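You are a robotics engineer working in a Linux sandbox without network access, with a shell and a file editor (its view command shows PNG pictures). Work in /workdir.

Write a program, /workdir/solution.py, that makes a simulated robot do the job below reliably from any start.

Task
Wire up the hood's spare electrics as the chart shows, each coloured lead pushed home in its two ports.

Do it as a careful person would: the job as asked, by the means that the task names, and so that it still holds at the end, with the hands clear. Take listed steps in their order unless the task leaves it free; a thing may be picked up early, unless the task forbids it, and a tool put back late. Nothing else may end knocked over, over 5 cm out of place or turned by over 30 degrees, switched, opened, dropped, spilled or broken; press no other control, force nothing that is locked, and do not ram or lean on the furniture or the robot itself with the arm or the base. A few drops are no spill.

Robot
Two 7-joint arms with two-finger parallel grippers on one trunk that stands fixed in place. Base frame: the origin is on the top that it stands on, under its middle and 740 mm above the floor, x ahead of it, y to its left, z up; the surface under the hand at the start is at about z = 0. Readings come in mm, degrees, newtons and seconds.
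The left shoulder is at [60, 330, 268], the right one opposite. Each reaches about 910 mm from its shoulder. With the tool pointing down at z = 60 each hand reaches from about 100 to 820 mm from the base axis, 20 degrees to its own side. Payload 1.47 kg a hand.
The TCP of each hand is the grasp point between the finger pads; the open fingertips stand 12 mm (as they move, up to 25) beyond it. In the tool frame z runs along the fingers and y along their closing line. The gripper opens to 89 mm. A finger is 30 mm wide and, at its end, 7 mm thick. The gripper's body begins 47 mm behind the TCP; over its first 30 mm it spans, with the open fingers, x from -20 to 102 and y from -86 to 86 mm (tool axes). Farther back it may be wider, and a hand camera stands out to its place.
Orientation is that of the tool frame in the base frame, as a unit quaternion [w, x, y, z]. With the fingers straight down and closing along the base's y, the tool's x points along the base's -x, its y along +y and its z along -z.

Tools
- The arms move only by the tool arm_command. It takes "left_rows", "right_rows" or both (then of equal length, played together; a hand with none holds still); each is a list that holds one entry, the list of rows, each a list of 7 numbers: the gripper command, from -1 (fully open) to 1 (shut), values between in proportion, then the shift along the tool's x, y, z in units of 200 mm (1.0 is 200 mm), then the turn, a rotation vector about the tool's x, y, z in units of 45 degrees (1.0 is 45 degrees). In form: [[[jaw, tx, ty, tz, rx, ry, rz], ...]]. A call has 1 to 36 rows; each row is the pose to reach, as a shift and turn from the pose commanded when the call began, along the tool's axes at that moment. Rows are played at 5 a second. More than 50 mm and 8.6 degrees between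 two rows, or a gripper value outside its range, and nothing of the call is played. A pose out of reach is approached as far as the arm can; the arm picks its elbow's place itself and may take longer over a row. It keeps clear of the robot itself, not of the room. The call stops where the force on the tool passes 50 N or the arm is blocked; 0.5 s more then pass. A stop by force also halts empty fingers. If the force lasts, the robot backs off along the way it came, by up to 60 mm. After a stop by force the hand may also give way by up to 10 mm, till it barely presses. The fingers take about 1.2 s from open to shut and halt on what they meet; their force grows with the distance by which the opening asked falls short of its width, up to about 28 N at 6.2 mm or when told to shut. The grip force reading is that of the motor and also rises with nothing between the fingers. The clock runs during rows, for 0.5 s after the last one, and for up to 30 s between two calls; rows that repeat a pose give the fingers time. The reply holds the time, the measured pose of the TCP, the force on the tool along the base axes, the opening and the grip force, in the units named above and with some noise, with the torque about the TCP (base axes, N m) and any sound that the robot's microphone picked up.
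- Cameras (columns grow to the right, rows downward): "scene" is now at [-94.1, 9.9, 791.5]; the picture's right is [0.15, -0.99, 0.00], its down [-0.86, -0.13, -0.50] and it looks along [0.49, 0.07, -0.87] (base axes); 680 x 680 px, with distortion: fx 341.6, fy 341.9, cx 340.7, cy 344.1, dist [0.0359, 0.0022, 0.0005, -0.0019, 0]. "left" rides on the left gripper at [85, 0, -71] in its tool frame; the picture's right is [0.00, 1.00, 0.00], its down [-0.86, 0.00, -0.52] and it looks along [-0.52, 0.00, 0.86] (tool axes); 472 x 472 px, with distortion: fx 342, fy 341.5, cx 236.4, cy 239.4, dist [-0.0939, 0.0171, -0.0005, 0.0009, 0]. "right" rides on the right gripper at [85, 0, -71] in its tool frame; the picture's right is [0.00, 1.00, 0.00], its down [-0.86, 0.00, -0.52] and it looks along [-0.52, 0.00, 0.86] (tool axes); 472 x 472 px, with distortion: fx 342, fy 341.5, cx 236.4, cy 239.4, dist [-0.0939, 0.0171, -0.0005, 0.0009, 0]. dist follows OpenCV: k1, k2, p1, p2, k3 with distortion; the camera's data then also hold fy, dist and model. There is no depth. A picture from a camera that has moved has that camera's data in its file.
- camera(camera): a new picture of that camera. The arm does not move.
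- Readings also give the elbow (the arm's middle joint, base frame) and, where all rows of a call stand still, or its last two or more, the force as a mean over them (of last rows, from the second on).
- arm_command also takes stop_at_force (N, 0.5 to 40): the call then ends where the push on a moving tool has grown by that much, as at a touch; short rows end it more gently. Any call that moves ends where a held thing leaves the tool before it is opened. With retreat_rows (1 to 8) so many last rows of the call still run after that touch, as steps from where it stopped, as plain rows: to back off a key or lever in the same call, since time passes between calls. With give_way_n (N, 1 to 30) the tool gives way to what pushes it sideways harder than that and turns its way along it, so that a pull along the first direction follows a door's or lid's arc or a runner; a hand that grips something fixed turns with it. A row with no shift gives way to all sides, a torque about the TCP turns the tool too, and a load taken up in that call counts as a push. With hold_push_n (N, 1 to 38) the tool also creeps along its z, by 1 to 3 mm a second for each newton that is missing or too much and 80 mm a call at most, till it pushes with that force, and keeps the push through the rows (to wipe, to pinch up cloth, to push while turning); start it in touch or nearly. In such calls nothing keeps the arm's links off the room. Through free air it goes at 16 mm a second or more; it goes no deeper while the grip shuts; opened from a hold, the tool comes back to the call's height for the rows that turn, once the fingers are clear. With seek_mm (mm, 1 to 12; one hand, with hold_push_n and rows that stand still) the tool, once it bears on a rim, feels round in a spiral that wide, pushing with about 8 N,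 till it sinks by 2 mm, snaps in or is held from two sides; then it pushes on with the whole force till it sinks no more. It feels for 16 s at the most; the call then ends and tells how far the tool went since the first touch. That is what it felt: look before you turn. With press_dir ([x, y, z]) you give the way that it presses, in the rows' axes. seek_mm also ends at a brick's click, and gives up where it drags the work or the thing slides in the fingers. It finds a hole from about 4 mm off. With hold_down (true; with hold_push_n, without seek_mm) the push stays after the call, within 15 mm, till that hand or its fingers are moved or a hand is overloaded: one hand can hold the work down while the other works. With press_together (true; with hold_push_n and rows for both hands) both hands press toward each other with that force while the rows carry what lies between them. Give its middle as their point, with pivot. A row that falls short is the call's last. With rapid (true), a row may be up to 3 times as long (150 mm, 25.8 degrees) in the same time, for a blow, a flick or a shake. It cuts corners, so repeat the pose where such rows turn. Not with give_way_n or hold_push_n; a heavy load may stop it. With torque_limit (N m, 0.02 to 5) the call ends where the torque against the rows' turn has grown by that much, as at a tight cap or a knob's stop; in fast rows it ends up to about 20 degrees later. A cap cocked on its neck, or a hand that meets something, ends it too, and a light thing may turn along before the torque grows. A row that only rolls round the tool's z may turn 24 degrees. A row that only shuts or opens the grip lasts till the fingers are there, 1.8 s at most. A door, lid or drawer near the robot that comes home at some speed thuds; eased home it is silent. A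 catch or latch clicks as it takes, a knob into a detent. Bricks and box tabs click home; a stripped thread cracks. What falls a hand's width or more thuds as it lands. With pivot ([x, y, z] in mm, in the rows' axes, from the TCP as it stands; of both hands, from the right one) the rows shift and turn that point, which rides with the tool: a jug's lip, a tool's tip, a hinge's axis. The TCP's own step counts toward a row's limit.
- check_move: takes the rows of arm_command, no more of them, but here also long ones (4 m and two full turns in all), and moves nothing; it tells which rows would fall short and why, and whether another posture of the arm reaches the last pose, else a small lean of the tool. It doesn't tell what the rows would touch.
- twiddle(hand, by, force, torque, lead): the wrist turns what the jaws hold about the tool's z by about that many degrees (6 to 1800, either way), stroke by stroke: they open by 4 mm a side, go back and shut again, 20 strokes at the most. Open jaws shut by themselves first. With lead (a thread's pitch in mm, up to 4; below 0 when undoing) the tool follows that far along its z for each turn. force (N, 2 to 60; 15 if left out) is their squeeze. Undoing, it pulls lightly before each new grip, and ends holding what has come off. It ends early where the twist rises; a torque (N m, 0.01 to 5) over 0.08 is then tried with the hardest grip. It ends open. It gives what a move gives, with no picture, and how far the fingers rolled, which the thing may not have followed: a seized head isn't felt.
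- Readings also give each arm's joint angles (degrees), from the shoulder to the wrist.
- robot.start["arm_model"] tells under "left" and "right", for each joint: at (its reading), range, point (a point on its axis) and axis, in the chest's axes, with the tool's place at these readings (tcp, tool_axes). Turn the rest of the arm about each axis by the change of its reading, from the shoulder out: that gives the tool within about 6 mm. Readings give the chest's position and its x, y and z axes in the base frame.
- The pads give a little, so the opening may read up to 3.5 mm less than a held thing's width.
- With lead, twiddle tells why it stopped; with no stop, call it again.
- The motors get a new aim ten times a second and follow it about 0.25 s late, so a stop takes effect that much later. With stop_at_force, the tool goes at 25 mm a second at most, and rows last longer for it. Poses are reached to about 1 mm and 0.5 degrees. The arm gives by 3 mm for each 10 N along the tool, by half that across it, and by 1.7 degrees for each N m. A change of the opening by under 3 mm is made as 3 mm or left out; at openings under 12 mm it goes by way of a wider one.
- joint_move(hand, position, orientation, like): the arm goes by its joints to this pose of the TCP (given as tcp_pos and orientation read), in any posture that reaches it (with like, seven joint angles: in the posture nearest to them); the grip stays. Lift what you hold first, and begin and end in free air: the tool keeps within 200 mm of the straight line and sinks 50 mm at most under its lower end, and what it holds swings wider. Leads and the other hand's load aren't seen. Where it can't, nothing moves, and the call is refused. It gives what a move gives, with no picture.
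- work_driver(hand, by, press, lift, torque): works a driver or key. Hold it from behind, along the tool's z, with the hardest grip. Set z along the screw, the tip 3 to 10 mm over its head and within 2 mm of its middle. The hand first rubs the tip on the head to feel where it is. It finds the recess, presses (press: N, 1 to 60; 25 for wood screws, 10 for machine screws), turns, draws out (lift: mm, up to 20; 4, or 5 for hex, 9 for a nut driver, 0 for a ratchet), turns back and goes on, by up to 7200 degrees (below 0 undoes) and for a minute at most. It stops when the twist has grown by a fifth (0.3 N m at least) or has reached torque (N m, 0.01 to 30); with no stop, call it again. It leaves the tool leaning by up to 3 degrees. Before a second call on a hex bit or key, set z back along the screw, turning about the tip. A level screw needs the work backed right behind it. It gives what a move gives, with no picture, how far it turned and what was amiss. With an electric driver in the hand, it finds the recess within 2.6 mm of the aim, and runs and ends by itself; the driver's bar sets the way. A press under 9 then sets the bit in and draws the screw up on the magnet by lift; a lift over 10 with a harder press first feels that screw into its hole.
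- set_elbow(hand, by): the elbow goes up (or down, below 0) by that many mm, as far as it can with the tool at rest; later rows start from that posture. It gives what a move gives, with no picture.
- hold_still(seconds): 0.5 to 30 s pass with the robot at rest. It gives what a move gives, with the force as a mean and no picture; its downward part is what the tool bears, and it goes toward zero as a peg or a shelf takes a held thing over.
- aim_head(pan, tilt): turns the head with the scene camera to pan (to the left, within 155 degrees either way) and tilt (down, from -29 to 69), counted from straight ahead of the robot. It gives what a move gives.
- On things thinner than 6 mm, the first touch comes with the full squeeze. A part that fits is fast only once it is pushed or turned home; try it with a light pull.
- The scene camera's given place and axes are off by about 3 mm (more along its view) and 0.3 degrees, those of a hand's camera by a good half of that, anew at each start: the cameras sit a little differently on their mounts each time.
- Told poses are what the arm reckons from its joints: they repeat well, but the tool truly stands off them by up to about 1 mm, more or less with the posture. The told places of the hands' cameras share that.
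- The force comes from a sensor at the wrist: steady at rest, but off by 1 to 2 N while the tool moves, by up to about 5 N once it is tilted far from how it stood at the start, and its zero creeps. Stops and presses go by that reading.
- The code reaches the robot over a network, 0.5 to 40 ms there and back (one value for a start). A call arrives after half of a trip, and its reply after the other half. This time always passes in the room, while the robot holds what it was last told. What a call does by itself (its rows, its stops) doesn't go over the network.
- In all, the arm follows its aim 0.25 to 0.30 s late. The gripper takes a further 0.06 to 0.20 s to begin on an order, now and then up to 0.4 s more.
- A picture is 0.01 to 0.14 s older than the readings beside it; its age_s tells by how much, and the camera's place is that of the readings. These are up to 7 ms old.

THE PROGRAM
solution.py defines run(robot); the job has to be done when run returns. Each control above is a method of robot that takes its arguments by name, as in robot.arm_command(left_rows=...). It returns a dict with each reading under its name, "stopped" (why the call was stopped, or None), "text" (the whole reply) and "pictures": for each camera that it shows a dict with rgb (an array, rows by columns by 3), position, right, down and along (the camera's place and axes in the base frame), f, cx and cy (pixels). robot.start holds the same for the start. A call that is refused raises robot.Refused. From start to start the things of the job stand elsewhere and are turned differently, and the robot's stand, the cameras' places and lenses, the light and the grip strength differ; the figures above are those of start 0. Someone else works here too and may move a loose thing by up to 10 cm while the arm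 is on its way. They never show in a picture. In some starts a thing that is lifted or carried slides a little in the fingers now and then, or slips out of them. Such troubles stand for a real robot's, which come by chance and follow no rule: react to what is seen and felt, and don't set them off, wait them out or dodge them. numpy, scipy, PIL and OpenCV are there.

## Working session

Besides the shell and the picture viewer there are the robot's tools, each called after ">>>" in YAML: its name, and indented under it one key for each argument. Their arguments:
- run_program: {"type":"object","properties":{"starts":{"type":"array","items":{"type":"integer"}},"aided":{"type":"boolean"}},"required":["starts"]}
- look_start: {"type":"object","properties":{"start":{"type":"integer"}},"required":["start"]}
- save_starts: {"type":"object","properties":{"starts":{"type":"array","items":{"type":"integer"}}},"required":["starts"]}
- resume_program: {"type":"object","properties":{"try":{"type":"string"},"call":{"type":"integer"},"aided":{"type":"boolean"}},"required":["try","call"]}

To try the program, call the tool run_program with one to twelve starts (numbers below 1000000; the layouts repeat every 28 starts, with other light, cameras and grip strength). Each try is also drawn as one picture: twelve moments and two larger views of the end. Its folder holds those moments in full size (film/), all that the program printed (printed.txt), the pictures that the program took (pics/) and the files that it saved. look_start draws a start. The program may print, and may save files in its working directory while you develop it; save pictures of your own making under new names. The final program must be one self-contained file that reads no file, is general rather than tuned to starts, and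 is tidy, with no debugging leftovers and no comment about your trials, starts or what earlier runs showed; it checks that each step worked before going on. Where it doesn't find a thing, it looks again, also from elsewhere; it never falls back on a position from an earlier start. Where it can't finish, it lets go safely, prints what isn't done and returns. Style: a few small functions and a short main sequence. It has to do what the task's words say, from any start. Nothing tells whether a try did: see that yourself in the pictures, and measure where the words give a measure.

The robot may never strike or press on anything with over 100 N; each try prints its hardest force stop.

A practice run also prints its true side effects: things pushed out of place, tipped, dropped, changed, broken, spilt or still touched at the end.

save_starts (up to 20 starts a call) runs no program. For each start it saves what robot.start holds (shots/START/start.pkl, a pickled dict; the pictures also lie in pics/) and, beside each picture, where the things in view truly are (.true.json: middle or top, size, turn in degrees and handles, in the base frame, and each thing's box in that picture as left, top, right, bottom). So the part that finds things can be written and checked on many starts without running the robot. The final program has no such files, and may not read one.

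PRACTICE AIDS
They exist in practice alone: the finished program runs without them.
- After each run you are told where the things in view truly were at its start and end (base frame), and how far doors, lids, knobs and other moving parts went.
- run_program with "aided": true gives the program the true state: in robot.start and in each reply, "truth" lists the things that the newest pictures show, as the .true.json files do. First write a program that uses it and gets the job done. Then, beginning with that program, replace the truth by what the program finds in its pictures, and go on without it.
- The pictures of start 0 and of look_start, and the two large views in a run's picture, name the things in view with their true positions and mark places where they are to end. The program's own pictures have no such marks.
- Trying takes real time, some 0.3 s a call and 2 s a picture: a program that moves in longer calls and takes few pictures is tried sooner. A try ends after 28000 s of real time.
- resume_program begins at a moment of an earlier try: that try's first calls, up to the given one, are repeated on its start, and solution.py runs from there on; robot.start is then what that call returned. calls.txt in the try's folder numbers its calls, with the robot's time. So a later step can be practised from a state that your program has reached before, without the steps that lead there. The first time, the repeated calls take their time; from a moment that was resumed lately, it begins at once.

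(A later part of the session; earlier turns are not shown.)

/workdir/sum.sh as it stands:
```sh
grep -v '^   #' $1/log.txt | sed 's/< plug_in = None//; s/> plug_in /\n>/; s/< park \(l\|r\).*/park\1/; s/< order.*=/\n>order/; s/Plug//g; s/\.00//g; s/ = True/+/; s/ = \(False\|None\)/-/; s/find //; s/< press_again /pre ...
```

```bash
cd /workdir; for s in 56 57 58 60 61 65 81; do echo "=== $s"; sh sum.sh runs/014_start$s 600; tail -1 runs/014_start$s/log.txt; done
```

```text
=== 56
board [469.7 10.3 0. ] 0.16 parkr ports [465. 9.2 0. ] -0.16 1.0 parkl ports [463.3 10.3 0. ] -0.16 0.89 parkr 
>order (brown blue pink purple green) 
> brown v3 (-80,195 y-15 s0.87) B7+24:1 lgrasp+ push105+(seek#52) 
> brown v4 (-65,228 y26 s0.86) B7+24:1 lgrasp+ push360+(seek#69) 
> blue v5 (-45,73 y-0 s0.88) B7+24:1 lgrasp+ push135+(seek#86) 
> blue v6 (-47,38 y-16 s0.89) B7+24:1 lgrasp+ push330+ 
> pink v7 (-156,95 y-36 s0.89) B7+24:1 lgrasp+ push75+(seek#119) 
> pink v12 (-71,153 y25 s0.85) B7+48:28 lgrasp+ push205+(seek#152) 
> purple v13 (-144,261 y-22 s0.82) B7+24:10 lgrasp+ push235-(seek#172) v14 (-162,281 y10 s0.87) B7+24:4 lgrasp+ push235+ 
> purple v15 (-120,330 y49 s0.86) B7+24:1 lgrasp+ push15+ 
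> green v16 (-76,394 y-11 s0.91) B7+24:1 lgrasp+ push300+(seek#224) 
> green v17 (-68,429 y31 s0.90) B7+24:1 lgrasp+ push45+(seek#242) parkl 
>order (yellow white orange red black) 
> yellow v20 (-77,-153 y-5 s0.86) B7+24:1 rgrasp+ push-135+ 
> yellow v21 (-71,-206 y-20 s0.87) B7+24:1 rgrasp+ push-325+ 
> white v22 (-87,-76 y10 s0.85) B7+24:1 rgrasp+ push-45+ 
> white v23 (-64,-121 y-16 s0.85) B7+24:3 rgrasp+ push-205+ 
> orange v25 (-27,-285 y16 s0.82) PULL v26 n40 rgrasp+ C44+0:82 -> (-100,-345 y0 s1) v27 (-90,-344 y-9 s0.83) CHECK#359 CHECK#361 CHECK#363 B7+72:76 rgrasp-#367 v28 (-55,-343 y0 s0.83) B7+96:43 rgrasp-#379 parkr parkl parkr < plug_in STUCK no loose orange plug was found 
> red v49 (-48,-29 y-5 s0.85) PULL v50 n40 lgrasp+ C44+0:2 -> (-125,61 y-0 s1) v52 (-94,27 y8 s0.85) B7+24:2 lgrasp+ push-105+(seek#512) 
> red v53 (-122,65 y63 s0.83) parkl B7+24:2 rgrasp+ push-265+ 
> black v57 (-140,-275 y10 s0.65) B7+60:42 rgrasp-#557 v58 (-117,-275 y9 s0.67) B7+60:34 rgrasp-#569 v59 (-99,-275 y4 s0.78) B7+60:55 rgrasp-#581 v60 (-67,-271 y4 s0.82) B7+24:15 rgrasp+ push-295+ 
> black v64 (-55,-229 y7 s0.85) B7+120:160 rgrasp-#625 parkr parkl parkr < plug_in STUCK no loose black plug was found
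> check parkl yel:-2.0 bla:-2.0 red:-2.0 ora:-1.25 whi:-2.0 yel:-2.5 red:-2.5 bla:None whi:-1.5 ora:None pur:-2.75 gre:-0.75 pin:-2.75 bro:-1.5 blu:-0.5 parkr pin:-0.25 pur:0.0 gre:0.0 blu:0.75 bro:0.0 < check- 
>order () parkl 
>order (black orange) 
> black parkr parkl v100 (-27,-228 y16 s0.56) PULL v101 n38 CHECK#809 STOP5#815 rgrasp-#815 C114+0:265 -> parkr parkl v111 (-27,-228 y15 s0.56) PULL v112 n38 CHECK#869 STOP5#875 rgrasp-#875 C114+0:221 -> parkr parkl parkr < plug_in STUCK no loose black plug was found 
> orange parkl parkr parkl parkr < plug_in STUCK no loose orange plug was found
> check parkl yel:-2.75 bla:-2.0 red:-2.75 ora:-1.75 whi:-2.0 yel:-2.75 red:-2.75 bla:None whi:-1.75 ora:None pur:-2.25 gre:-1.25 pin:-3.25 bro:-1.25 blu:-0.25 parkr pin:0.25 pur:-0.75 gre:0.25 blu:0.25 bro:0.25 < check- 
>order () parkl 
>order (black orange) 
> black parkr parkl parkr < plug_in STUCK no loose black plug was found 
> orange parkl parkr parkl v179 (-53,-208 y-117 s0.48) PULL v180 n39 None:-1 -> parkr parkl parkr < plug_in STUCK no loose orange plug was found
> check parkl yel:-2.75 bla:-2.0 red:-3.0 ora:-1.0 whi:-1.75 yel:-2.25 red:-2.25 bla:None whi:-1.25 ora:None pur:-2.0 gre:-0.25 pin:-3.0 bro:-1.0 blu:0.0 parkr pin:1.0 pur:0.25 gre:0.25 blu:0.25 bro:0.25 < check- parkl real 2376 s 
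1 plain
 t1940 
real 2376 s
=== 57
board [406.8 -45.8 0. ] 0.58 parkl parkr ports [413.6 -40.2 0. ] -0.05 1.0 parkl ports [415.1 -40.3 0. ] -0.05 1.0 parkr 
>order (brown blue pink purple green) 
> blue v6 (-68,16 y-31 s0.90) lgrasp+ push330+(seek#103) 
> pink v8 (-37,156 y-23 s0.88) PULL v9 n39 lgrasp+ C104+0:1 -> (-100,36 y-0 s1) v17 (-243,26 y-118 s0.90) B7+24:1 lgrasp+ push205+ 
> purple v18 (-63,257 y-3 s0.87) B7+0:10 lgrasp+ push235+(seek#196) 
> purple v19 (-44,301 y-0 s0.87) PULL v20 n27 CHECK#208 lgrasp+ C94+0:3 -> (-175,330 y45 s1) v21 (-175,331 y44 s0.87) lgrasp+ push15+ 
> green v22 (-64,397 y-8 s0.91) B7+24:1 lgrasp+ push300+ 
> green v23 (-64,432 y31 s0.91) lgrasp+ push45+ parkl 
>order (white black yellow red orange) 
> black v28 (-51,-290 y15 s0.78) B7+24:11 rgrasp+ push-295+ 
> black v29 (-55,-245 y9 s0.67) B7+24:6 rgrasp+ push-75+ 
> yellow v30 (-62,-181 y8 s0.86) B7+60:87 rgrasp+ STOP10#353 v31 (-81,-185 y9 s0.74) B7+24:59 rgrasp+ push-135+ 
> yellow v32 (-58,-226 y-7 s0.82) B7+24:4 rgrasp+ push-325+ 
> red v33 (-98,-59 y-0 s0.79) B7+48:13 rgrasp+ push-105+ 
> red v34 (-102,-9 y42 s0.84) B7+24:2 rgrasp+ push-265+ 
> orange v35 (-156,-335 y20 s0.85) B7+24:5 rgrasp+ push-235+(seek#436) 
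> orange v36 (-106,-377 y-50 s0.84) B7+36:8 rgrasp+ push-15+(seek#455) 
> check yel:0.25 bla:-0.75 red:-1.75 ora:-1.5 whi:1.25 rgrasp+ press -205 2+ yel:0.25 red:0.25 bla:0.25 whi:0.25 ora:0.25 pur:-0.75 gre:-0.5 pin:0.5 bro:0.5 blu:1.25 parkr pin:-1.0 pur:-1.0 gre:-1.0 blu:0.0 bro:-2.0 < check- parkl real 1300 s 
6 plain
   #13 joint_move REFUSED it found no way there; nothing moved
   #438 t851 R arm_c4 [-12.6, -239.5, 88.6] y-0 w22.1 F[-1, 0, 0] j[-33, -114, 122, 148, -50, 38] el-387 stopped in row 4 (right hand): the force on the tool passed its limit at 50 N (the readings are from after the stop); the commanded pose is now t
 t938 
real 1300 s
=== 58
board [470.6 -87.9 0. ] 0.22 parkl parkr ports [464. -89.7 0. ] 0.17 1.0 parkl ports [464. -89.8 0. ] 0.17 0.94 parkr 
>order (pink blue purple brown green) 
> pink v4 (-40,154 y4 s0.88) B7+24:1 lgrasp+ push75+ 
> blue v5 (-61,52 y1 s0.90) lgrasp+ push135+(seek#90) 
> purple v7 (-45,299 y-8 s0.88) B7+60:22 lgrasp+ push235+ 
> purple v8 (-43,334 y15 s0.83) PULL v9 n38 lgrasp+ C44+0:1 -> (-100,423 y0 s1) v10 (-109,437 y55 s0.88) B7+24:1 lgrasp+ push15+ 
> brown v11 (-143,85 y6 s0.85) B7+24:4 lgrasp+ push105+ 
> brown v12 (-145,122 y11 s0.72) B7+60:27 lgrasp-#183 v13 (-110,143 y-139 s0.67) PULL v14 n40 None:-1 -> v15 (-103,148 y32 s0.72) PULL v16 n40 lgrasp+ C94+0:1 -> (-200,208 y45 s1) v17 (-189,198 y39 s0.85) B7+24:1 lgrasp+ push360+(seek#228) 
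> green v18 (-118,353 y38 s0.90) B7+24:1 lgrasp+ push300+ 
> green v19 (-143,391 y61 s0.89) B7+24:1 lgrasp+ push45+ parkl 
>order (yellow red white black orange) 
> yellow v23 (-40,-225 y-8 s0.86) B7+24:1 rgrasp+ push-325+ 
> red v25 (-43,-25 y10 s0.83) B7+24:1 rgrasp+ push-265+ 
> white v26 (-96,-108 y-9 s0.82) B7+24:4 rgrasp+ push-45+(seek#353) 
> white v29 (-106,-147 y-43 s0.61) B7+24:15 rgrasp+ push-205+(seek#379) 
> black v30 (-105,-292 y13 s0.64) B7+36:24 rgrasp+ push-295+ 
> black v31 (-115,-229 y44 s0.82) B7+0:18 rgrasp+ push-75+ 
> orange v32 (-147,-337 y5 s0.81) B7+24:7 rgrasp+ push-235+ 
> orange v33 (-138,-381 y-62 s0.84) B7+24:2 rgrasp+ push-15+ 
> check yel:-0.5 bla:-0.5 red:-1.75 ora:-2.5 whi:0.5 yel:-1.75 red:-2.75 bla:-1.75 whi:-0.75 ora:-2.75 pur:-2.0 gre:-2.0 pin:-1.25 bro:-2.0 blu:-0.25 rgrasp+ press 135 1.75+ parkr pin:-1.0 pur:-3.0 gre:-1.0 blu:-2.0 bro:-2.0 < check- parkl real 1281 s 
4 plain
   #381 t737 R arm_c4 [-15.2, -211.0, 69.3] y1 w21.6 F[1, 0, 0] j[36, -46, 109, -150, -52, -24] el-145 stopped in row 3 (right hand): the force on the tool passed its limit at 50 N (the readings are from after the stop); the commanded pose is now the
 t912 
real 1281 s
=== 60
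board [ 471.7 -140.2 0. ] 0.19 parkl parkr ports [ 464.6 -140.2 0. ] 0.06 1.0 parkl ports [ 464.5 -139.5 0. ] 0.06 0.83 parkr 
>order (brown pink purple green blue) 
> brown v4 (-66,220 y24 s0.87) B7+24:1 lgrasp+ push360+ 
> pink v5 (-69,99 y-37 s0.89) B7+48:10 lgrasp+ push75+ 
> pink v6 (-42,123 y-51 s0.87) PULL v7 n40 lgrasp+ STOP10#111 C84+0:56 -> (-56,137 y-52 s1) v8 (-54,131 y-54 s0.69) B7+0:70 lgrasp+ STOP10#125 v9 (-47,172 y-32 s0.85) B7+36:33 lgrasp+ push205-(seek#147) v10 (-66,189 y-33 s0.87) B7+96:34 lgrasp-#160 v11 (-27,190 y-7 s0.85) B7+96:27 lgrasp-#172 parkl parkr parkl parkr parkl parkr parkl < plug_in STUCK no loose pink plug was found 
> purple parkr v38 (-116,267 y-14 s0.87) B7+24:1 lgrasp+ push235+ 
> purple v39 (-91,325 y34 s0.86) B7+24:1 lgrasp+ push15+ 
> green v40 (-48,386 y-10 s0.90) PULL v41 n40 lgrasp+ C44+0:1 -> (-100,355 y-0 s1) v42 (-99,353 y-0 s0.91) lgrasp+ push300+ 
> green v43 (-60,415 y26 s0.90) B7+24:1 lgrasp+ push45+(seek#396) 
> blue v44 (-115,49 y-2 s0.88) B7+24:1 lgrasp+ push135+(seek#415) 
> blue parkl v45 (-109,11 y-51 s0.89) B7+24:1 rgrasp+ push330+ 
>order (black yellow white red orange) 
> black v49 (-71,-231 y20 s0.70) PULL v50 n40 rgrasp+ C44+0:1 -> (-100,-291 y0 s1) v51 (-75,-257 y18 s0.83) B7+24:1 rgrasp+ push-75+ 
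> yellow v52 (-78,-179 y8 s0.85) B7+24:1 rgrasp+ push-135+ 
> yellow v53 (-62,-224 y-11 s0.86) B7+24:1 rgrasp+ push-325+ 
> white v54 (-110,-108 y3 s0.85) B7+24:5 rgrasp+ push-45+(seek#541) 
> white v56 (-107,-151 y-43 s0.61) B7+48:38 rgrasp+ push-205+(seek#562) 
> red v57 (-104,-65 y-2 s0.67) B7+48:16 rgrasp+ push-105+ 
> red v58 (-104,-11 y40 s0.84) B7+24:1 rgrasp+ push-265+ 
> orange v59 (-57,-327 y3 s0.76) B7+24:30 rgrasp+ push-235+ 
> orange v60 (-60,-360 y-29 s0.82) B7+24:2 rgrasp+ push-15+ 
> check yel:-2.0 bla:-2.0 red:-1.25 ora:-1.25 whi:0.0 rgrasp+ press -205 1.25+ yel:-2.0 red:-2.0 bla:-3.0 whi:0.0 ora:-1.0 rgrasp+ press -45 2+ pur:-2.0 gre:-1.25 pin:-0.25 bro:-3.0 blu:0.0 rgrasp+ press 135 1.25+ parkr pin:None pur:-1.25 gre:-1.0 blu:-1.25 bro:-2.25 < check- 
>order (pink) 
> pink parkl parkr parkl parkr parkl parkr parkl < plug_in STUCK no loose pink plug was found 
>order ()
> check yel:-2.25 bla:-1.5 red:-1.25 ora:-1.25 whi:0.5 rgrasp+ press -205 1.75+ yel:-1.75 red:-1.5 bla:-2.5 whi:-0.5 ora:-1.5 pur:-2.0 gre:-1.0 pin:-1.0 bro:-4.0 blu:0.0 parkr pin:None pur:-1.0 gre:-0.25 blu:-1.0 bro:-2.25 < check- 
>order (pink) 
> pink parkl parkr parkl parkr parkl parkr parkl < plug_in STUCK no loose pink plug was found 
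>order ()
> check yel:-2.0 bla:-1.0 red:-1.0 ora:-1.0 whi:0.0 yel:-2.25 red:-2.25 bla:-2.25 whi:-0.25 ora:-1.25 rgrasp+ press -45 2+ pur:-2.0 gre:-0.75 pin:0.0 bro:-3.0 blu:0.25 parkr pin:9.5 pur:-0.75 gre:-0.5 blu:-0.5 bro:-2.5 lgrasp-#962 press 205 10- < check- parkl real 2137 s 
2 plain
 t1683 
real 2137 s
=== 61
board [460.3 -35.6 0. ] 0.61 parkl parkr ports [465.5 -39.7 0. ] 0.16 1.0 parkl ports [465.1 -40.5 0. ] 0.16 0.78 parkr 
>order (brown blue pink purple green) 
> brown v3 (-74,187 y-6 s0.86) B7+24:1 lgrasp+ push105+(seek#53) 
> brown v4 (-67,223 y29 s0.87) B7+24:1 lgrasp+ push360+(seek#70) 
> blue v5 (-68,82 y-20 s0.89) B7+24:1 lgrasp+ push135+(seek#87) 
> blue v6 (-83,46 y-12 s0.89) B7+24:1 lgrasp+ push330+ 
> pink v8 (-120,189 y-56 s0.64) PULL v9 n40 STOP5#121 lgrasp-#121 C84+0:77 -> v10 (-122,208 y-180 s0.68) B7+0:625 STOP5#131 lgrasp-#131 v11 (-127,202 y111 s0.68) B7+108:131 lgrasp+ push75-(seek#154) v12 (-82,71 y-126 s0.80) PULL v13 n40 None:-1 -> v14 (-82,71 y-126 s0.80) PULL v15 n40 None:-1 -> v16 (-82,71 y-126 s0.80) PULL v17 n40 None:-1 -> v18 (-82,70 y-126 s0.80) PULL v19 n40 None:-1 -> v20 (-82,71 y-126 s0.80) PULL v21 n40 None:-1 -> v22 (-82,70 y-126 s0.80) PULL v23 n40 None:-1 -> v24 (-82,70 y-126 s0.80) PULL v25 n40 None:-1 -> < plug_in STUCK a pink plug would not go in 
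> purple v26 (-92,265 y-0 s0.86) B7+72:32 lgrasp-#225 v27 (-55,264 y2 s0.86) B7+0:60 lgrasp+ push235+ 
> purple v28 (-56,322 y11 s0.84) B7+72:30 lgrasp+ push15-(seek#262) v29 (-141,310 y45 s0.88) lgrasp+ push15-(seek#284) v30 (-141,304 y84 s0.86) B7+24:1 lgrasp+ push15-(seek#307) STOP10#309 v31 (-119,278 y92 s0.86) B7+0:18 lgrasp+ push15-(seek#329) v32 (-116,271 y93 s0.86) PULL v33 n39 STOP5#346 lgrasp-#346 C104+0:67 -> v35 (-115,271 y93 s0.85) PULL v36 n39 STOP5#364 lgrasp-#364 C74+0:95 -> v37 (-116,271 y93 s0.86) PULL v38 n39 STOP5#378 lgrasp-#378 C104+0:59 -> v39 (-115,271 y93 s0.85) PULL v40 n38 STOP5#392 lgrasp-#392 C74+0:96 -> v41 (-116,271 y94 s0.85) PULL v42 n38 lgrasp+ C104+0:66 -> (-1
> green v44 (-80,375 y-15 s0.90) B7+24:1 lgrasp+ push300+(seek#444) 
> green v45 (-71,413 y29 s0.91) lgrasp+ push45+(seek#461) parkl 
>order (yellow white black red orange) 
> yellow v49 (-57,-215 y15 s0.86) rgrasp+ push-325+(seek#503) 
> white v50 (-100,-104 y10 s0.88) B7+24:1 rgrasp+ push-45+(seek#520) 
> white v51 (-96,-140 y-29 s0.65) B7+24:7 rgrasp+ push-205+(seek#539) 
> black v52 (-167,-224 y-7 s0.69) CHECK#547 B7+36:22 rgrasp+ push-295+(seek#560) 
> black v53 (-182,-190 y-9 s0.78) B7+24:2 rgrasp+ push-75+ 
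> red v54 (-99,-24 y19 s0.84) B7+24:1 rgrasp+ push-105+ 
> red v56 (-95,-69 y28 s0.76) B7+0:110 rgrasp+ STOP10#609 v57 (-108,-67 y34 s0.84) B7+24:4 rgrasp+ push-265+(seek#628) 
> orange v58 (-136,-343 y26 s0.84) B7+24:2 rgrasp+ push-235+ 
> orange v59 (-109,-383 y-50 s0.82) B7+24:2 rgrasp+ push-15+(seek#662) 
> check yel:-0.75 bla:1.0 red:-0.75 ora:-1.0 whi:1.0 rgrasp+ press -295 1.75+ rgrasp+ press -205 1.75+ yel:-1.75 red:-2.75 bla:-1.75 whi:-2.75 ora:-2.0 pur:-1.5 gre:-1.25 pin:None bro:-1.5 blu:-0.25 parkr pin:None pur:-0.75 gre:-0.5 blu:0.25 bro:0.5 < check- 
>order (pink) 
> pink v66 (-40,154 y-20 s0.89) PULL v67 n40 lgrasp+ ELBOW#725 off 88 C114+0:7 -> (-175,184 y-45 s1) v68 (-182,185 y-62 s0.88) B7+36:3 lgrasp+ push205+ 
> pink v70 (-108,187 y67 s0.62) B7+120:68 lgrasp+ STOP10#756 v71 (-115,156 y-160 s0.65) PULL v72 n40 None:-1 -> v74 (-116,156 y-162 s0.60) PULL v75 n40 None:-1 -> v78 (-116,157 y-161 s0.78) PULL v79 n40 None:-1 -> v82 (-116,157 y-161 s0.78) PULL v83 n40 None:-1 -> v86 (-116,157 y-161 s0.78) PULL v87 n40 None:-1 -> v90 (-116,157 y-161 s0.77) PULL v91 n40 None:-1 -> v94 (-116,156 y-160 s0.78) PULL v95 n40 None:-1 -> v98 (-116,157 y-161 s0.78) PULL v99 n40 None:-1 -> v102 (-116,157 y-162 s0.78) PULL v103 n40 None:-1 -> < plug_in STUCK a pink plug would not go in 
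>order ()
> check parkl yel:-1.0 bla:0.0 red:0.0 ora:-1.0 whi:1.0 yel:-1.75 red:-2.75 bla:-1.75 whi:-2.75 ora:-1.75 pur:-2.25 gre:-1.25 pin:None bro:-1.5 blu:-0.5 parkr pin:0.0 pur:0.0 gre:-0.25 blu:0.0 bro:0.0 < check- 
>order (pink) 
> pink v112 (-116,157 y-160 s0.78) PULL v113 n40 None:-1 -> v116 (-116,157 y-161 s0.77) PULL v117 n40 None:-1 -> v120 (-115,157 y-161 s0.78) PULL v121 n40 None:-1 -> v124 (-116,157 y-161 s0.78) PULL v125 n40 None:-1 -> v128 (-116,157 y-161 s0.77) PULL v129 n40 None:-1 -> v132 (-116,157 y-161 s0.78) PULL v133 n40 None:-1 -> v136 (-116,157 y-161 s0.77) PULL v137 n40 None:-1 -> v140 (-116,157 y-161 s0.78) PULL v141 n40 None:-1 -> v143 (-116,156 y-162 s0.60) PULL v144 n40 None:-1 -> v147 (-116,157 y-161 s0.77) PULL v148 n40 None:-1 -> < plug_in STUCK a pink plug would not go in 
>order ()
> check parkl yel:-0.5 bla:0.5 red:-0.5 ora:-1.5 whi:0.5 yel:-1.5 red:-2.5 bla:-2.25 whi:-2.5 ora:-2.25 pur:-2.5 gre:-1.5 pin:None bro:-1.5 blu:-0.5 parkr pin:0.0 pur:0.0 gre:-0.25 blu:0.0 bro:0.0 < check- parkl real 2640 s 
1 plain
 t1851 
real 2640 s
=== 65
board [473.9 -89.8 0. ] 0.78 parkl parkr ports [463.9 -91.1 0. ] -0.07 1.0 parkl ports [462.2 -91.3 0. ] -0.07 0.89 parkr 
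>order (brown blue pink purple green) 
> brown v3 (-123,181 y1 s0.80) B7+24:1 lgrasp+ push105+ 
> brown v4 (-115,224 y42 s0.86) B7+24:1 lgrasp+ push360+(seek#73) 
> blue v5 (-69,71 y2 s0.90) lgrasp+ push135+(seek#91) 
> blue v6 (-64,35 y-19 s0.89) B7+24:1 lgrasp+ push330+ 
> pink v7 (-142,98 y-3 s0.89) B7+24:1 lgrasp+ push75+(seek#126) 
> pink v8 (-117,166 y51 s0.89) B7+24:4 lgrasp+ push205+ 
> purple v9 (-150,260 y-14 s0.84) B7+24:6 lgrasp+ push235+(seek#159) 
> purple v10 (-105,329 y42 s0.87) B7+36:6 lgrasp+ push15+(seek#176) 
> green v11 (-59,361 y6 s0.86) B7+36:8 lgrasp+ push300+(seek#194) 
> green v12 (-64,398 y23 s0.90) lgrasp+ push45+(seek#211) parkl 
>order (white yellow black red orange) 
> yellow v17 (-130,-178 y-12 s0.80) B7+60:18 rgrasp+ push-135+ 
> yellow v18 (-129,-230 y-39 s0.89) B7+24:1 rgrasp+ push-325+(seek#285) 
> black v19 (-58,-263 y-18 s0.81) B7+24:3 rgrasp+ push-295+(seek#302) 
> black v20 (-39,-221 y-8 s0.73) PULL v21 n37 rgrasp+ C54+0:4 -> (-176,-341 y0 s1) v22 (-175,-336 y-4 s0.83) B7+24:2 rgrasp+ push-75+ 
> red v23 (-63,-60 y10 s0.82) B7+108:74 rgrasp+ push-105+ 
> red v24 (-94,-18 y37 s0.84) B7+24:2 rgrasp+ push-265+(seek#368) 
> orange v25 (-97,-355 y28 s0.82) B7+24:5 rgrasp+ push-235+(seek#385) 
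> check yel:-1.5 bla:-0.5 red:-1.5 ora:-1.5 whi:-0.5 yel:-2.75 red:-1.75 bla:-3.0 whi:-0.75 ora:-1.75 pur:-3.0 gre:-2.25 pin:-2.25 bro:-2.25 blu:-2.25 parkr pin:-1.25 pur:-1.25 gre:-0.5 blu:-1.25 bro:-1.5 < check- parkl real 1199 s 
3 plain
 t845 
real 1199 s
=== 81
board [413.2 12.5 0. ] 0.34 parkr ports [414.3 10.3 0. ] 0.03 1.0 parkl ports [415.4 9.1 0. ] 0.03 1.0 parkr 
>order (brown pink purple green blue) 
> brown v3 (-53,187 y32 s0.85) B7+24:1 lgrasp+ push105+ 
> brown v4 (-86,209 y35 s0.85) B7+24:1 lgrasp+ push360+ 
> pink v5 (-97,94 y12 s0.88) B7+24:2 lgrasp+ push75+ 
> pink v6 (-90,154 y38 s0.86) B7+36:11 lgrasp+ push205+ 
> purple v7 (-82,276 y27 s0.87) B7+0:23 lgrasp+ push235+ 
> purple v8 (-84,323 y29 s0.77) CHECK#124 parkl B7+60:19 rgrasp+ push15+ 
> green parkr v9 (-45,372 y-6 s0.90) PULL v10 n32 lgrasp+ C44+0:1 -> (-125,343 y0 s1) v11 (-118,336 y-10 s0.90) B7+24:1 lgrasp+ push300+ 
> blue v13 (-105,51 y4 s0.88) B7+48:17 lgrasp+ push135+ 
> blue v14 (-111,10 y-48 s0.89) lgrasp+ push330+ parkl 
>order (white yellow black red orange) 
> white v17 (-60,-138 y15 s0.86) B7+24:1 rgrasp+ push-205+ 
> white v18 (-63,-103 y36 s0.83) B7+24:1 rgrasp+ push-45+ 
> yellow v19 (-155,-163 y-12 s0.86) B7+24:3 rgrasp+ push-135+ 
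> yellow v20 (-165,-194 y-10 s0.88) B7+24:2 rgrasp-#287 v21 (-139,-201 y-45 s0.87) B7+24:1 rgrasp+ push-325+ 
> black v22 (-64,-243 y-28 s0.83) B7+24:2 rgrasp+ push-295+ 
> black v23 (-44,-208 y3 s0.74) PULL v24 n28 rgrasp+ C54+0:2 -> (-200,-177 y0 s1) v25 (-194,-185 y-16 s0.80) B7+60:19 rgrasp-#348 v26 (-156,-201 y-18 s0.63) B7+84:23 rgrasp+ push-75+ 
> red v27 (-99,-60 y2 s0.62) B7+72:22 rgrasp+ push-105+ 
> red v28 (-117,-9 y47 s0.84) B7+24:2 rgrasp+ push-265+ 
> orange v29 (-72,-377 y10 s0.83) B7+24:3 rgrasp+ push-235+ 
> check yel:-1.0 bla:-0.75 red:-1.75 ora:-2.75 whi:0.0 yel:-0.5 red:-1.5 bla:-1.5 whi:-0.5 ora:-1.5 pur:-0.75 gre:-0.75 pin:-0.75 bro:-0.75 blu:0.5 parkr lgrasp+ press 135 1.25+ pin:-1.5 pur:-2.5 gre:-1.5 blu:-1.5 bro:-2.5 < check- parkl real 1237 s 
2 plain
 t907 
real 1237 s
```

```bash
cd /workdir && for s in 62 63 74; do echo "=== $s"; sh sum.sh runs/014_start$s 900 | grep -v '^> check\|^>order'; tail -1 runs/014_start$s/log.txt; done
```

```text
=== 62
board [459.1 59.4 0. ] 0.03 parkr ports [464.7 60.2 0. ] 0.17 1.0 parkl ports [464.7 59.3 0. ] 0.17 1.0 parkr 
> pink v3 (-100,118 y-6 s0.89) B7+24:1 lgrasp+ push75+ 
> purple v5 (-43,318 y12 s0.88) B7+24:1 lgrasp+ push235+ 
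> purple v6 (-52,354 y11 s0.88) B7+24:1 lgrasp+ push15+ 
> brown v8 (-116,180 y-22 s0.62) PULL v9 n37 lgrasp+ C74+0:26 -> (-124,269 y45 s1) v10 (-130,281 y54 s0.86) B7+24:1 lgrasp+ push360+ 
> brown v11 (-99,177 y-90 s0.73) B7+48:19 lgrasp+ push105+(seek#154) 
> blue v12 (-99,55 y-16 s0.89) B7+96:30 lgrasp+ push135+ 
> green v16 (-65,144 y4 s0.80) PULL v17 n40 None:-1 -> v18 (-66,144 y4 s0.77) PULL v19 n40 None:-1 -> v20 (-66,144 y4 s0.80) PULL v21 n40 None:-1 -> v22 (-66,144 y4 s0.78) PULL v23 n40 None:-1 -> v24 (-66,143 y4 s0.78) PULL v25 n40 None:-1 -> v26 (-65,144 y4 s0.79) PULL v27 n40 None:-1 -> v28 (-65,144 y4 s0.79) PULL v29 n40 None:-1 -> v30 (-66,143 y5 s0.79) PULL v31 n40 None:-1 -> v32 (-66,144 y4 s0.79) PULL v33 n40 None:-1 -> v34 (-66,144 y4 s0.79) PULL v35 n40 None:-1 -> < plug_in STUCK a green plug would not go in parkl 
> yellow v43 (-38,-232 y-6 s0.83) B7+24:1 rgrasp+ push-325+ 
> red v45 (-47,-21 y10 s0.84) rgrasp+ push-265-(seek#383) v46 (-88,-2 y149 s0.80) PULL v47 n40 None:-1 -> v48 (-88,-2 y149 s0.81) PULL v49 n40 None:-1 -> v50 (-88,-2 y149 s0.82) PULL v51 n40 None:-1 -> v52 (-89,-2 y149 s0.81) PULL v53 n40 None:-1 -> v54 (-88,-2 y149 s0.81) PULL v55 n40 None:-1 -> v56 (-88,-2 y149 s0.81) PULL v57 n40 None:-1 -> v58 (-88,-2 y149 s0.81) PULL v59 n40 None:-1 -> v60 (-88,-2 y149 s0.81) PULL v61 n40 None:-1 -> v62 (-88,-2 y149 s0.81) PULL v63 n40 None:-1 -> < plug_in STUCK a red plug would not go in 
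> white v64 (-57,-114 y37 s0.70) PULL v65 n40 rgrasp+ C94+0:40 -> (-175,-24 y45 s1) v66 (-167,-28 y40 s0.85) B7+24:1 rgrasp+ push-45+ 
> white v67 (-56,-113 y45 s0.86) PULL v68 n40 rgrasp+ STOP10#512 C64+0:61 -> (-65,-125 y49 s1) v69 (-77,-116 y64 s0.86) B7+0:25 rgrasp+ push-205-(seek#531) v70 (-79,-130 y66 s0.85) B7+96:37 rgrasp-#544 v72 (-59,-61 y70 s0.78) B7+120:35 STOP8#565 rgrasp-#564 v74 (-51,-36 y76 s0.81) PULL v75 n40 rgrasp+ C44+0:193 -> (-125,24 y45 s1) v76 (-133,14 y65 s0.87) B7+24:2 rgrasp+ push-205-(seek#610) v77 (-150,-19 y59 s0.88) B7+24:2 rgrasp+ push-205-(seek#633) v78 (-173,-54 y64 s0.84) B7+24:2 rgrasp+ push-205+ 
> orange v79 (-85,-344 y-4 s0.81) B7+24:4 rgrasp+ push-235+ 
> orange v80 (-95,-378 y-39 s0.82) B7+24:3 rgrasp+ push-15+ 
> black v81 (-140,-284 y-0 s0.84) B7+24:2 rgrasp+ push-295+ 
> black v82 (-135,-240 y39 s0.69) B7+24:17 rgrasp+ push-75-(seek#720) STOP10#722 parkr parkl parkr parkl parkr < plug_in STUCK no loose black plug was found
> green v109 (-66,143 y4 s0.79) PULL v110 n40 None:-1 -> v111 (-65,143 y4 s0.77) PULL v112 n40 None:-1 -> v113 (-66,143 y4 s0.79) PULL v114 n40 None:-1 -> v115 (-66,143 y4 s0.79) PULL v116 n40 None:-1 -> v117 (-65,143 y4 s0.78) PULL v118 n40 None:-1 -> v119 (-66,143 y4 s0.79) PULL v120 n40 None:-1 -> v121 (-66,144 y4 s0.79) PULL v122 n40 None:-1 -> v123 (-66,144 y4 s0.77) PULL v124 n40 None:-1 -> v125 (-65,143 y4 s0.79) PULL v126 n40 None:-1 -> v127 (-66,143 y4 s0.80) PULL v128 n40 None:-1 -> < plug_in STUCK a green plug would not go in parkl 
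> red v131 (-91,-67 y180 s0.79) PULL v132 n40 None:-1 -> v134 (-91,-67 y-180 s0.78) PULL v135 n40 None:-1 -> v136 (-92,-67 y-180 s0.77) PULL v137 n40 None:-1 -> v138 (-91,-67 y-180 s0.78) PULL v139 n40 None:-1 -> v140 (-92,-66 y180 s0.78) PULL v141 n40 None:-1 -> v142 (-92,-67 y180 s0.76) PULL v143 n40 None:-1 -> v144 (-91,-67 y180 s0.77) PULL v145 n40 None:-1 -> v146 (-92,-66 y180 s0.78) PULL v147 n40 None:-1 -> v148 (-91,-67 y180 s0.77) PULL v149 n40 None:-1 -> v150 (-92,-66 y-180 s0.78) PULL v151 n40 None:-1 -> < plug_in STUCK a red plug would not go in
> green v158 (-65,144 y4 s0.80) PULL v159 n40 None:-1 -> v160 (-66,144 y4 s0.79) PULL v161 n40 None:-1 -> v162 (-66,144 y4 s0.79) PULL v163 n40 None:-1 -> v164 (-66,144 y4 s0.79) PULL v165 n40 None:-1 -> v166 (-66,143 y4 s0.78) PULL v167 n40 None:-1 -> v168 (-65,144 y4 s0.79) PULL v169 n40 None:-1 -> v170 (-65,144 y4 s0.78) PULL v171 n40 None:-1 -> v172 (-66,144 y4 s0.79) PULL v173 n40 None:-1 -> v174 (-65,144 y4 s0.78) PULL v175 n40 None:-1 -> v176 (-66,143 y4 s0.80) PULL v177 n40 None:-1 -> < plug_in STUCK a green plug would not go in parkl 
> red v180 (-91,-67 y-180 s0.78) PULL v181 n40 None:-1 -> v182 (-92,-67 y-179 s0.77) PULL v183 n40 None:-1 -> v184 (-91,-66 y-180 s0.78) PULL v185 n40 None:-1 -> v186 (-92,-66 y-180 s0.77) PULL v187 n40 None:-1 -> v188 (-91,-66 y180 s0.79) PULL v189 n40 None:-1 -> v190 (-91,-66 y-180 s0.78) PULL v191 n40 None:-1 -> v192 (-92,-66 y180 s0.78) PULL v193 n40 None:-1 -> v194 (-92,-67 y180 s0.77) PULL v195 n40 None:-1 -> v196 (-91,-66 y180 s0.77) PULL v197 n40 None:-1 -> v198 (-92,-67 y-180 s0.78) PULL v199 n40 None:-1 -> < plug_in STUCK a red plug would not go in
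5 plain
   #156 t295 L arm_c4 [-13.8, 109.8, 80.0] y-1 w21.5 F[0, 0, 0] j[37, 37, 100, 159, -54, 38] el260 stopped in row 3 (left hand): the force on the tool passed its limit at 50 N (the readings are from after the stop); the commanded pose is now the mea
   #867 t1576 L arm_c1 [-14.4, 133.9, 62.6] y-0 w20.0 F[-1, -2, -1] j[33, -28, 105, -160, -48, 1] el165 stopped in row 1 (left hand): the force on the tool passed its limit at 50 N (the readings are from after the stop); the commanded pose is now the
 t2034 
real 2722 s
=== 63
board [468.4 -88.1 0. ] -0.07 parkl parkr ports [464.2 -90.3 0. ] -0.07 1.0 parkl ports [465.1 -90.4 0. ] -0.07 1.0 parkr 
> pink v3 (-63,200 y-8 s0.90) B7+24:1 lgrasp+ push205+(seek#57) 
> purple v5 (-64,270 y-7 s0.87) B7+24:1 lgrasp+ push235+(seek#89) 
> purple v6 (-57,309 y11 s0.87) lgrasp+ push15+(seek#105) 
> blue v8 (-30,84 y7 s0.72) PULL v9 n40 lgrasp+ C94+0:1 -> (-100,-36 y0 s1) parkl v10 (-103,-21 y-0 s0.90) B7+24:0 rgrasp+ push330+(seek#162) 
> brown v11 (-139,171 y-27 s0.82) B7+60:42 rgrasp-#173 v12 (-124,165 y-17 s0.83) B7+60:36 rgrasp-#185 v13 (-110,158 y-10 s0.83) B7+72:39 rgrasp-#197 v14 (-110,149 y-5 s0.77) B7+60:60 rgrasp-#209 v15 (-93,186 y21 s0.79) B7+96:52 rgrasp-#221 v16 (-66,191 y26 s0.81) B7+96:44 rgrasp-#233 v17 (-48,203 y30 s0.64) parkr PULL v18 n40 lgrasp+ STOP10#252 C124+0:1 -> (-92,282 y45 s1) v20 (-173,188 y16 s0.73) B7+24:0 lgrasp+ push105-(seek#276) v21 (-206,177 y22 s0.85) B7+24:1 lgrasp+ push105+ 
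> brown v22 (-130,199 y98 s0.87) B7+60:73 lgrasp+ push360+ 
> green v23 (-179,326 y22 s0.89) lgrasp+ push300+(seek#327) 
> green v24 (-175,394 y76 s0.89) B7+24:1 lgrasp+ push45+ parkl 
> yellow v27 (-67,-155 y-0 s0.84) B7+24:1 rgrasp+ push-135+ 
> yellow v28 (-59,-202 y-15 s0.85) B7+24:1 rgrasp+ push-325+ 
> white v29 (-87,-75 y13 s0.87) B7+24:1 rgrasp+ push-45+ 
> white v30 (-68,-125 y-20 s0.84) B7+24:4 rgrasp+ push-205+(seek#420) 
> orange v31 (-45,-261 y-0 s0.81) B7+0:11 rgrasp+ push-235+(seek#436) 
> orange < plug_in STUCK no loose orange plug was found 
> black v52 (-126,-289 y-0 s0.72) B7+60:23 rgrasp+ push-295+(seek#543) 
> black v53 (-105,-227 y35 s0.82) B7+24:10 rgrasp+ push-75+ 
> red v54 (-72,-11 y8 s0.84) B7+24:1 rgrasp+ push-105+ 
> red v55 (-72,42 y38 s0.84) B7+24:5 rgrasp+ push-265+ 
> orange < plug_in STUCK no loose orange plug was found
> orange < plug_in STUCK no loose orange plug was found
2 plain
 t1473 
real 2082 s
=== 74
board [ 472.2 -191.5 0. ] 0.13 parkl parkr ports [ 463.4 -189.9 0. ] -0.14 1.0 parkl ports [ 464.5 -189.6 0. ] -0.14 0.94 parkr 
> pink v4 (-60,159 y21 s0.88) B7+24:1 lgrasp+ push205+ 
> purple v6 (-48,314 y10 s0.86) B7+24:1 lgrasp+ push15+ 
> brown v9 (-150,188 y-13 s0.86) B7+24:1 lgrasp+ push105+ 
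> brown v10 (-133,239 y56 s0.86) B7+24:1 lgrasp+ push360+ 
> blue parkl v11 (-94,59 y0 s0.90) B7+24:5 rgrasp+ push135+(seek#193) 
> blue v12 (-96,19 y-42 s0.89) B7+24:1 rgrasp+ push330+(seek#212) 
> yellow v15 (-112,-176 y-10 s0.86) B7+24:1 rgrasp+ push-135+(seek#239) 
> yellow v16 (-112,-228 y-45 s0.85) B7+24:1 rgrasp+ push-325+ 
> white v18 (-79,-143 y-30 s0.64) B7+24:12 rgrasp+ push-205+ 
> red v19 (-80,-50 y0 s0.63) B7+48:17 rgrasp+ push-105+(seek#303) 
> black v21 (-160,-287 y8 s0.82) B7+24:2 rgrasp+ push-295+(seek#335) 
> black v22 (-178,-247 y-17 s0.83) B7+24:6 rgrasp+ push-75+ 
> orange v24 (-141,-232 y-66 s0.79) PULL v25 n39 rgrasp+ B7+0:132 -> (-201,-262 y-45 s1) v26 (-207,-280 y-74 s0.75) B7+24:1 rgrasp-#382 v28 (-193,-304 y-66 s0.70) B7+36:95 rgrasp-#398 v29 (-160,-331 y-43 s0.64) PULL v30 n40 rgrasp+ C74+0:2 -> (-225,-361 y-45 s1) v31 (-138,-329 y-62 s0.83) rgrasp+ push-235-(seek#437) v32 (-148,-322 y-56 s0.81) B7+24:2 rgrasp-#450 v33 (-127,-341 y-42 s0.81) B7+36:2 rgrasp-#462 v34 (-90,-355 y-20 s0.80) B7+84:4 rgrasp-#474 v38 (-228,-361 y-76 s0.82) B7+24:2 rgrasp+ push-235-(seek#508) v39 (-232,-327 y-75 s0.82) B7+24:2 rgrasp+ push-235-(seek#531) < plug_in STUCK a orange plug would not go in
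> orange v46 (-243,-289 y-76 s0.82) CHECK#605 B7+24:1 rgrasp+ push-235-(seek#621) v47 (-256,-252 y-79 s0.81) B7+24:2 rgrasp+ push-235-(seek#644) v48 (-260,-223 y-90 s0.82) B7+24:2 rgrasp+ push-235-(seek#667) v49 (-265,-189 y-105 s0.80) CHECK#678 CHECK#682 CHECK#684 CHECK#688 CHECK#690 CHECK#694 CHECK#696 CHECK#700 CHECK#702 CHECK#706 CHECK#708 CHECK#712 CHECK#714 CHECK#718 CHECK#722 CHECK#724 CHECK#728 PULL v50 n40 CHECK#734 CHECK#738 CHECK#740 CHECK#744 CHECK#748 CHECK#752 CHECK#756 CHECK#758 CHECK#762 CHECK#764 CHECK#768 CHECK#770 CHECK#774 CHECK#776 CHECK#780 CHECK#782 CHECK#786 CHECK#790 CHECK#792 CHECK#796 CHECK#798 CHECK#802 CHECK#804 CHECK#808 CHECK#810 CHECK#814 CHECK#816 CHECK#820 CHECK#822 CHECK#826 CHECK#828 CHECK#832 CHECK#836 CHECK#838 CHECK#842 CHECK#844 CHECK#848 CHECK#850 CHECK#854 CHECK#858 CHECK#860 CHECK#864 CHECK#866 CHECK#870 CHECK#872 CHECK#876 CHECK#878 CHECK#882 C
> orange v55 (-263,-199 y-131 s0.79) B7+24:3 rgrasp+ push-15-(seek#1868) v56 (-232,-161 y-124 s0.81) B7+24:2 rgrasp+ push-15+(seek#1889) 
6 plain
   #716 joint_move REFUSED it found no way there; nothing moved
   #742 joint_move REFUSED it found no way there; nothing moved
   #746 joint_move REFUSED it found no way there; nothing moved
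   #750 joint_move REFUSED it found no way there; nothing moved
   #830 joint_move REFUSED it found no way there; nothing moved
 t3740 
real 3715 s
```

View /workdir/runs/014_start65/film.png

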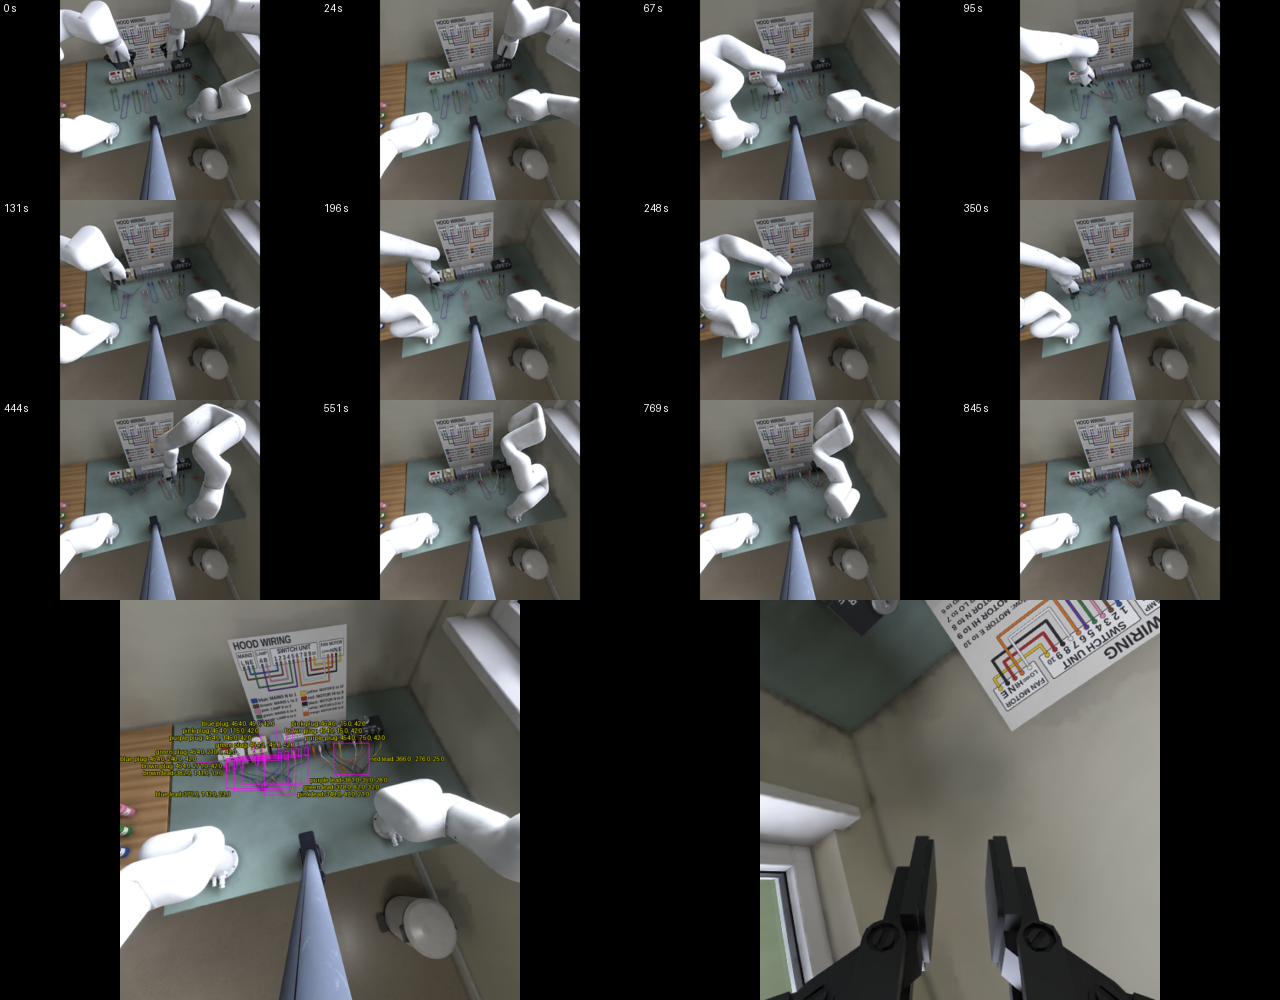

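```bash
cd /workdir
python lv.py raw 56:24,25,27,28,57,58,59,60,64
```

```text
(no output)
```

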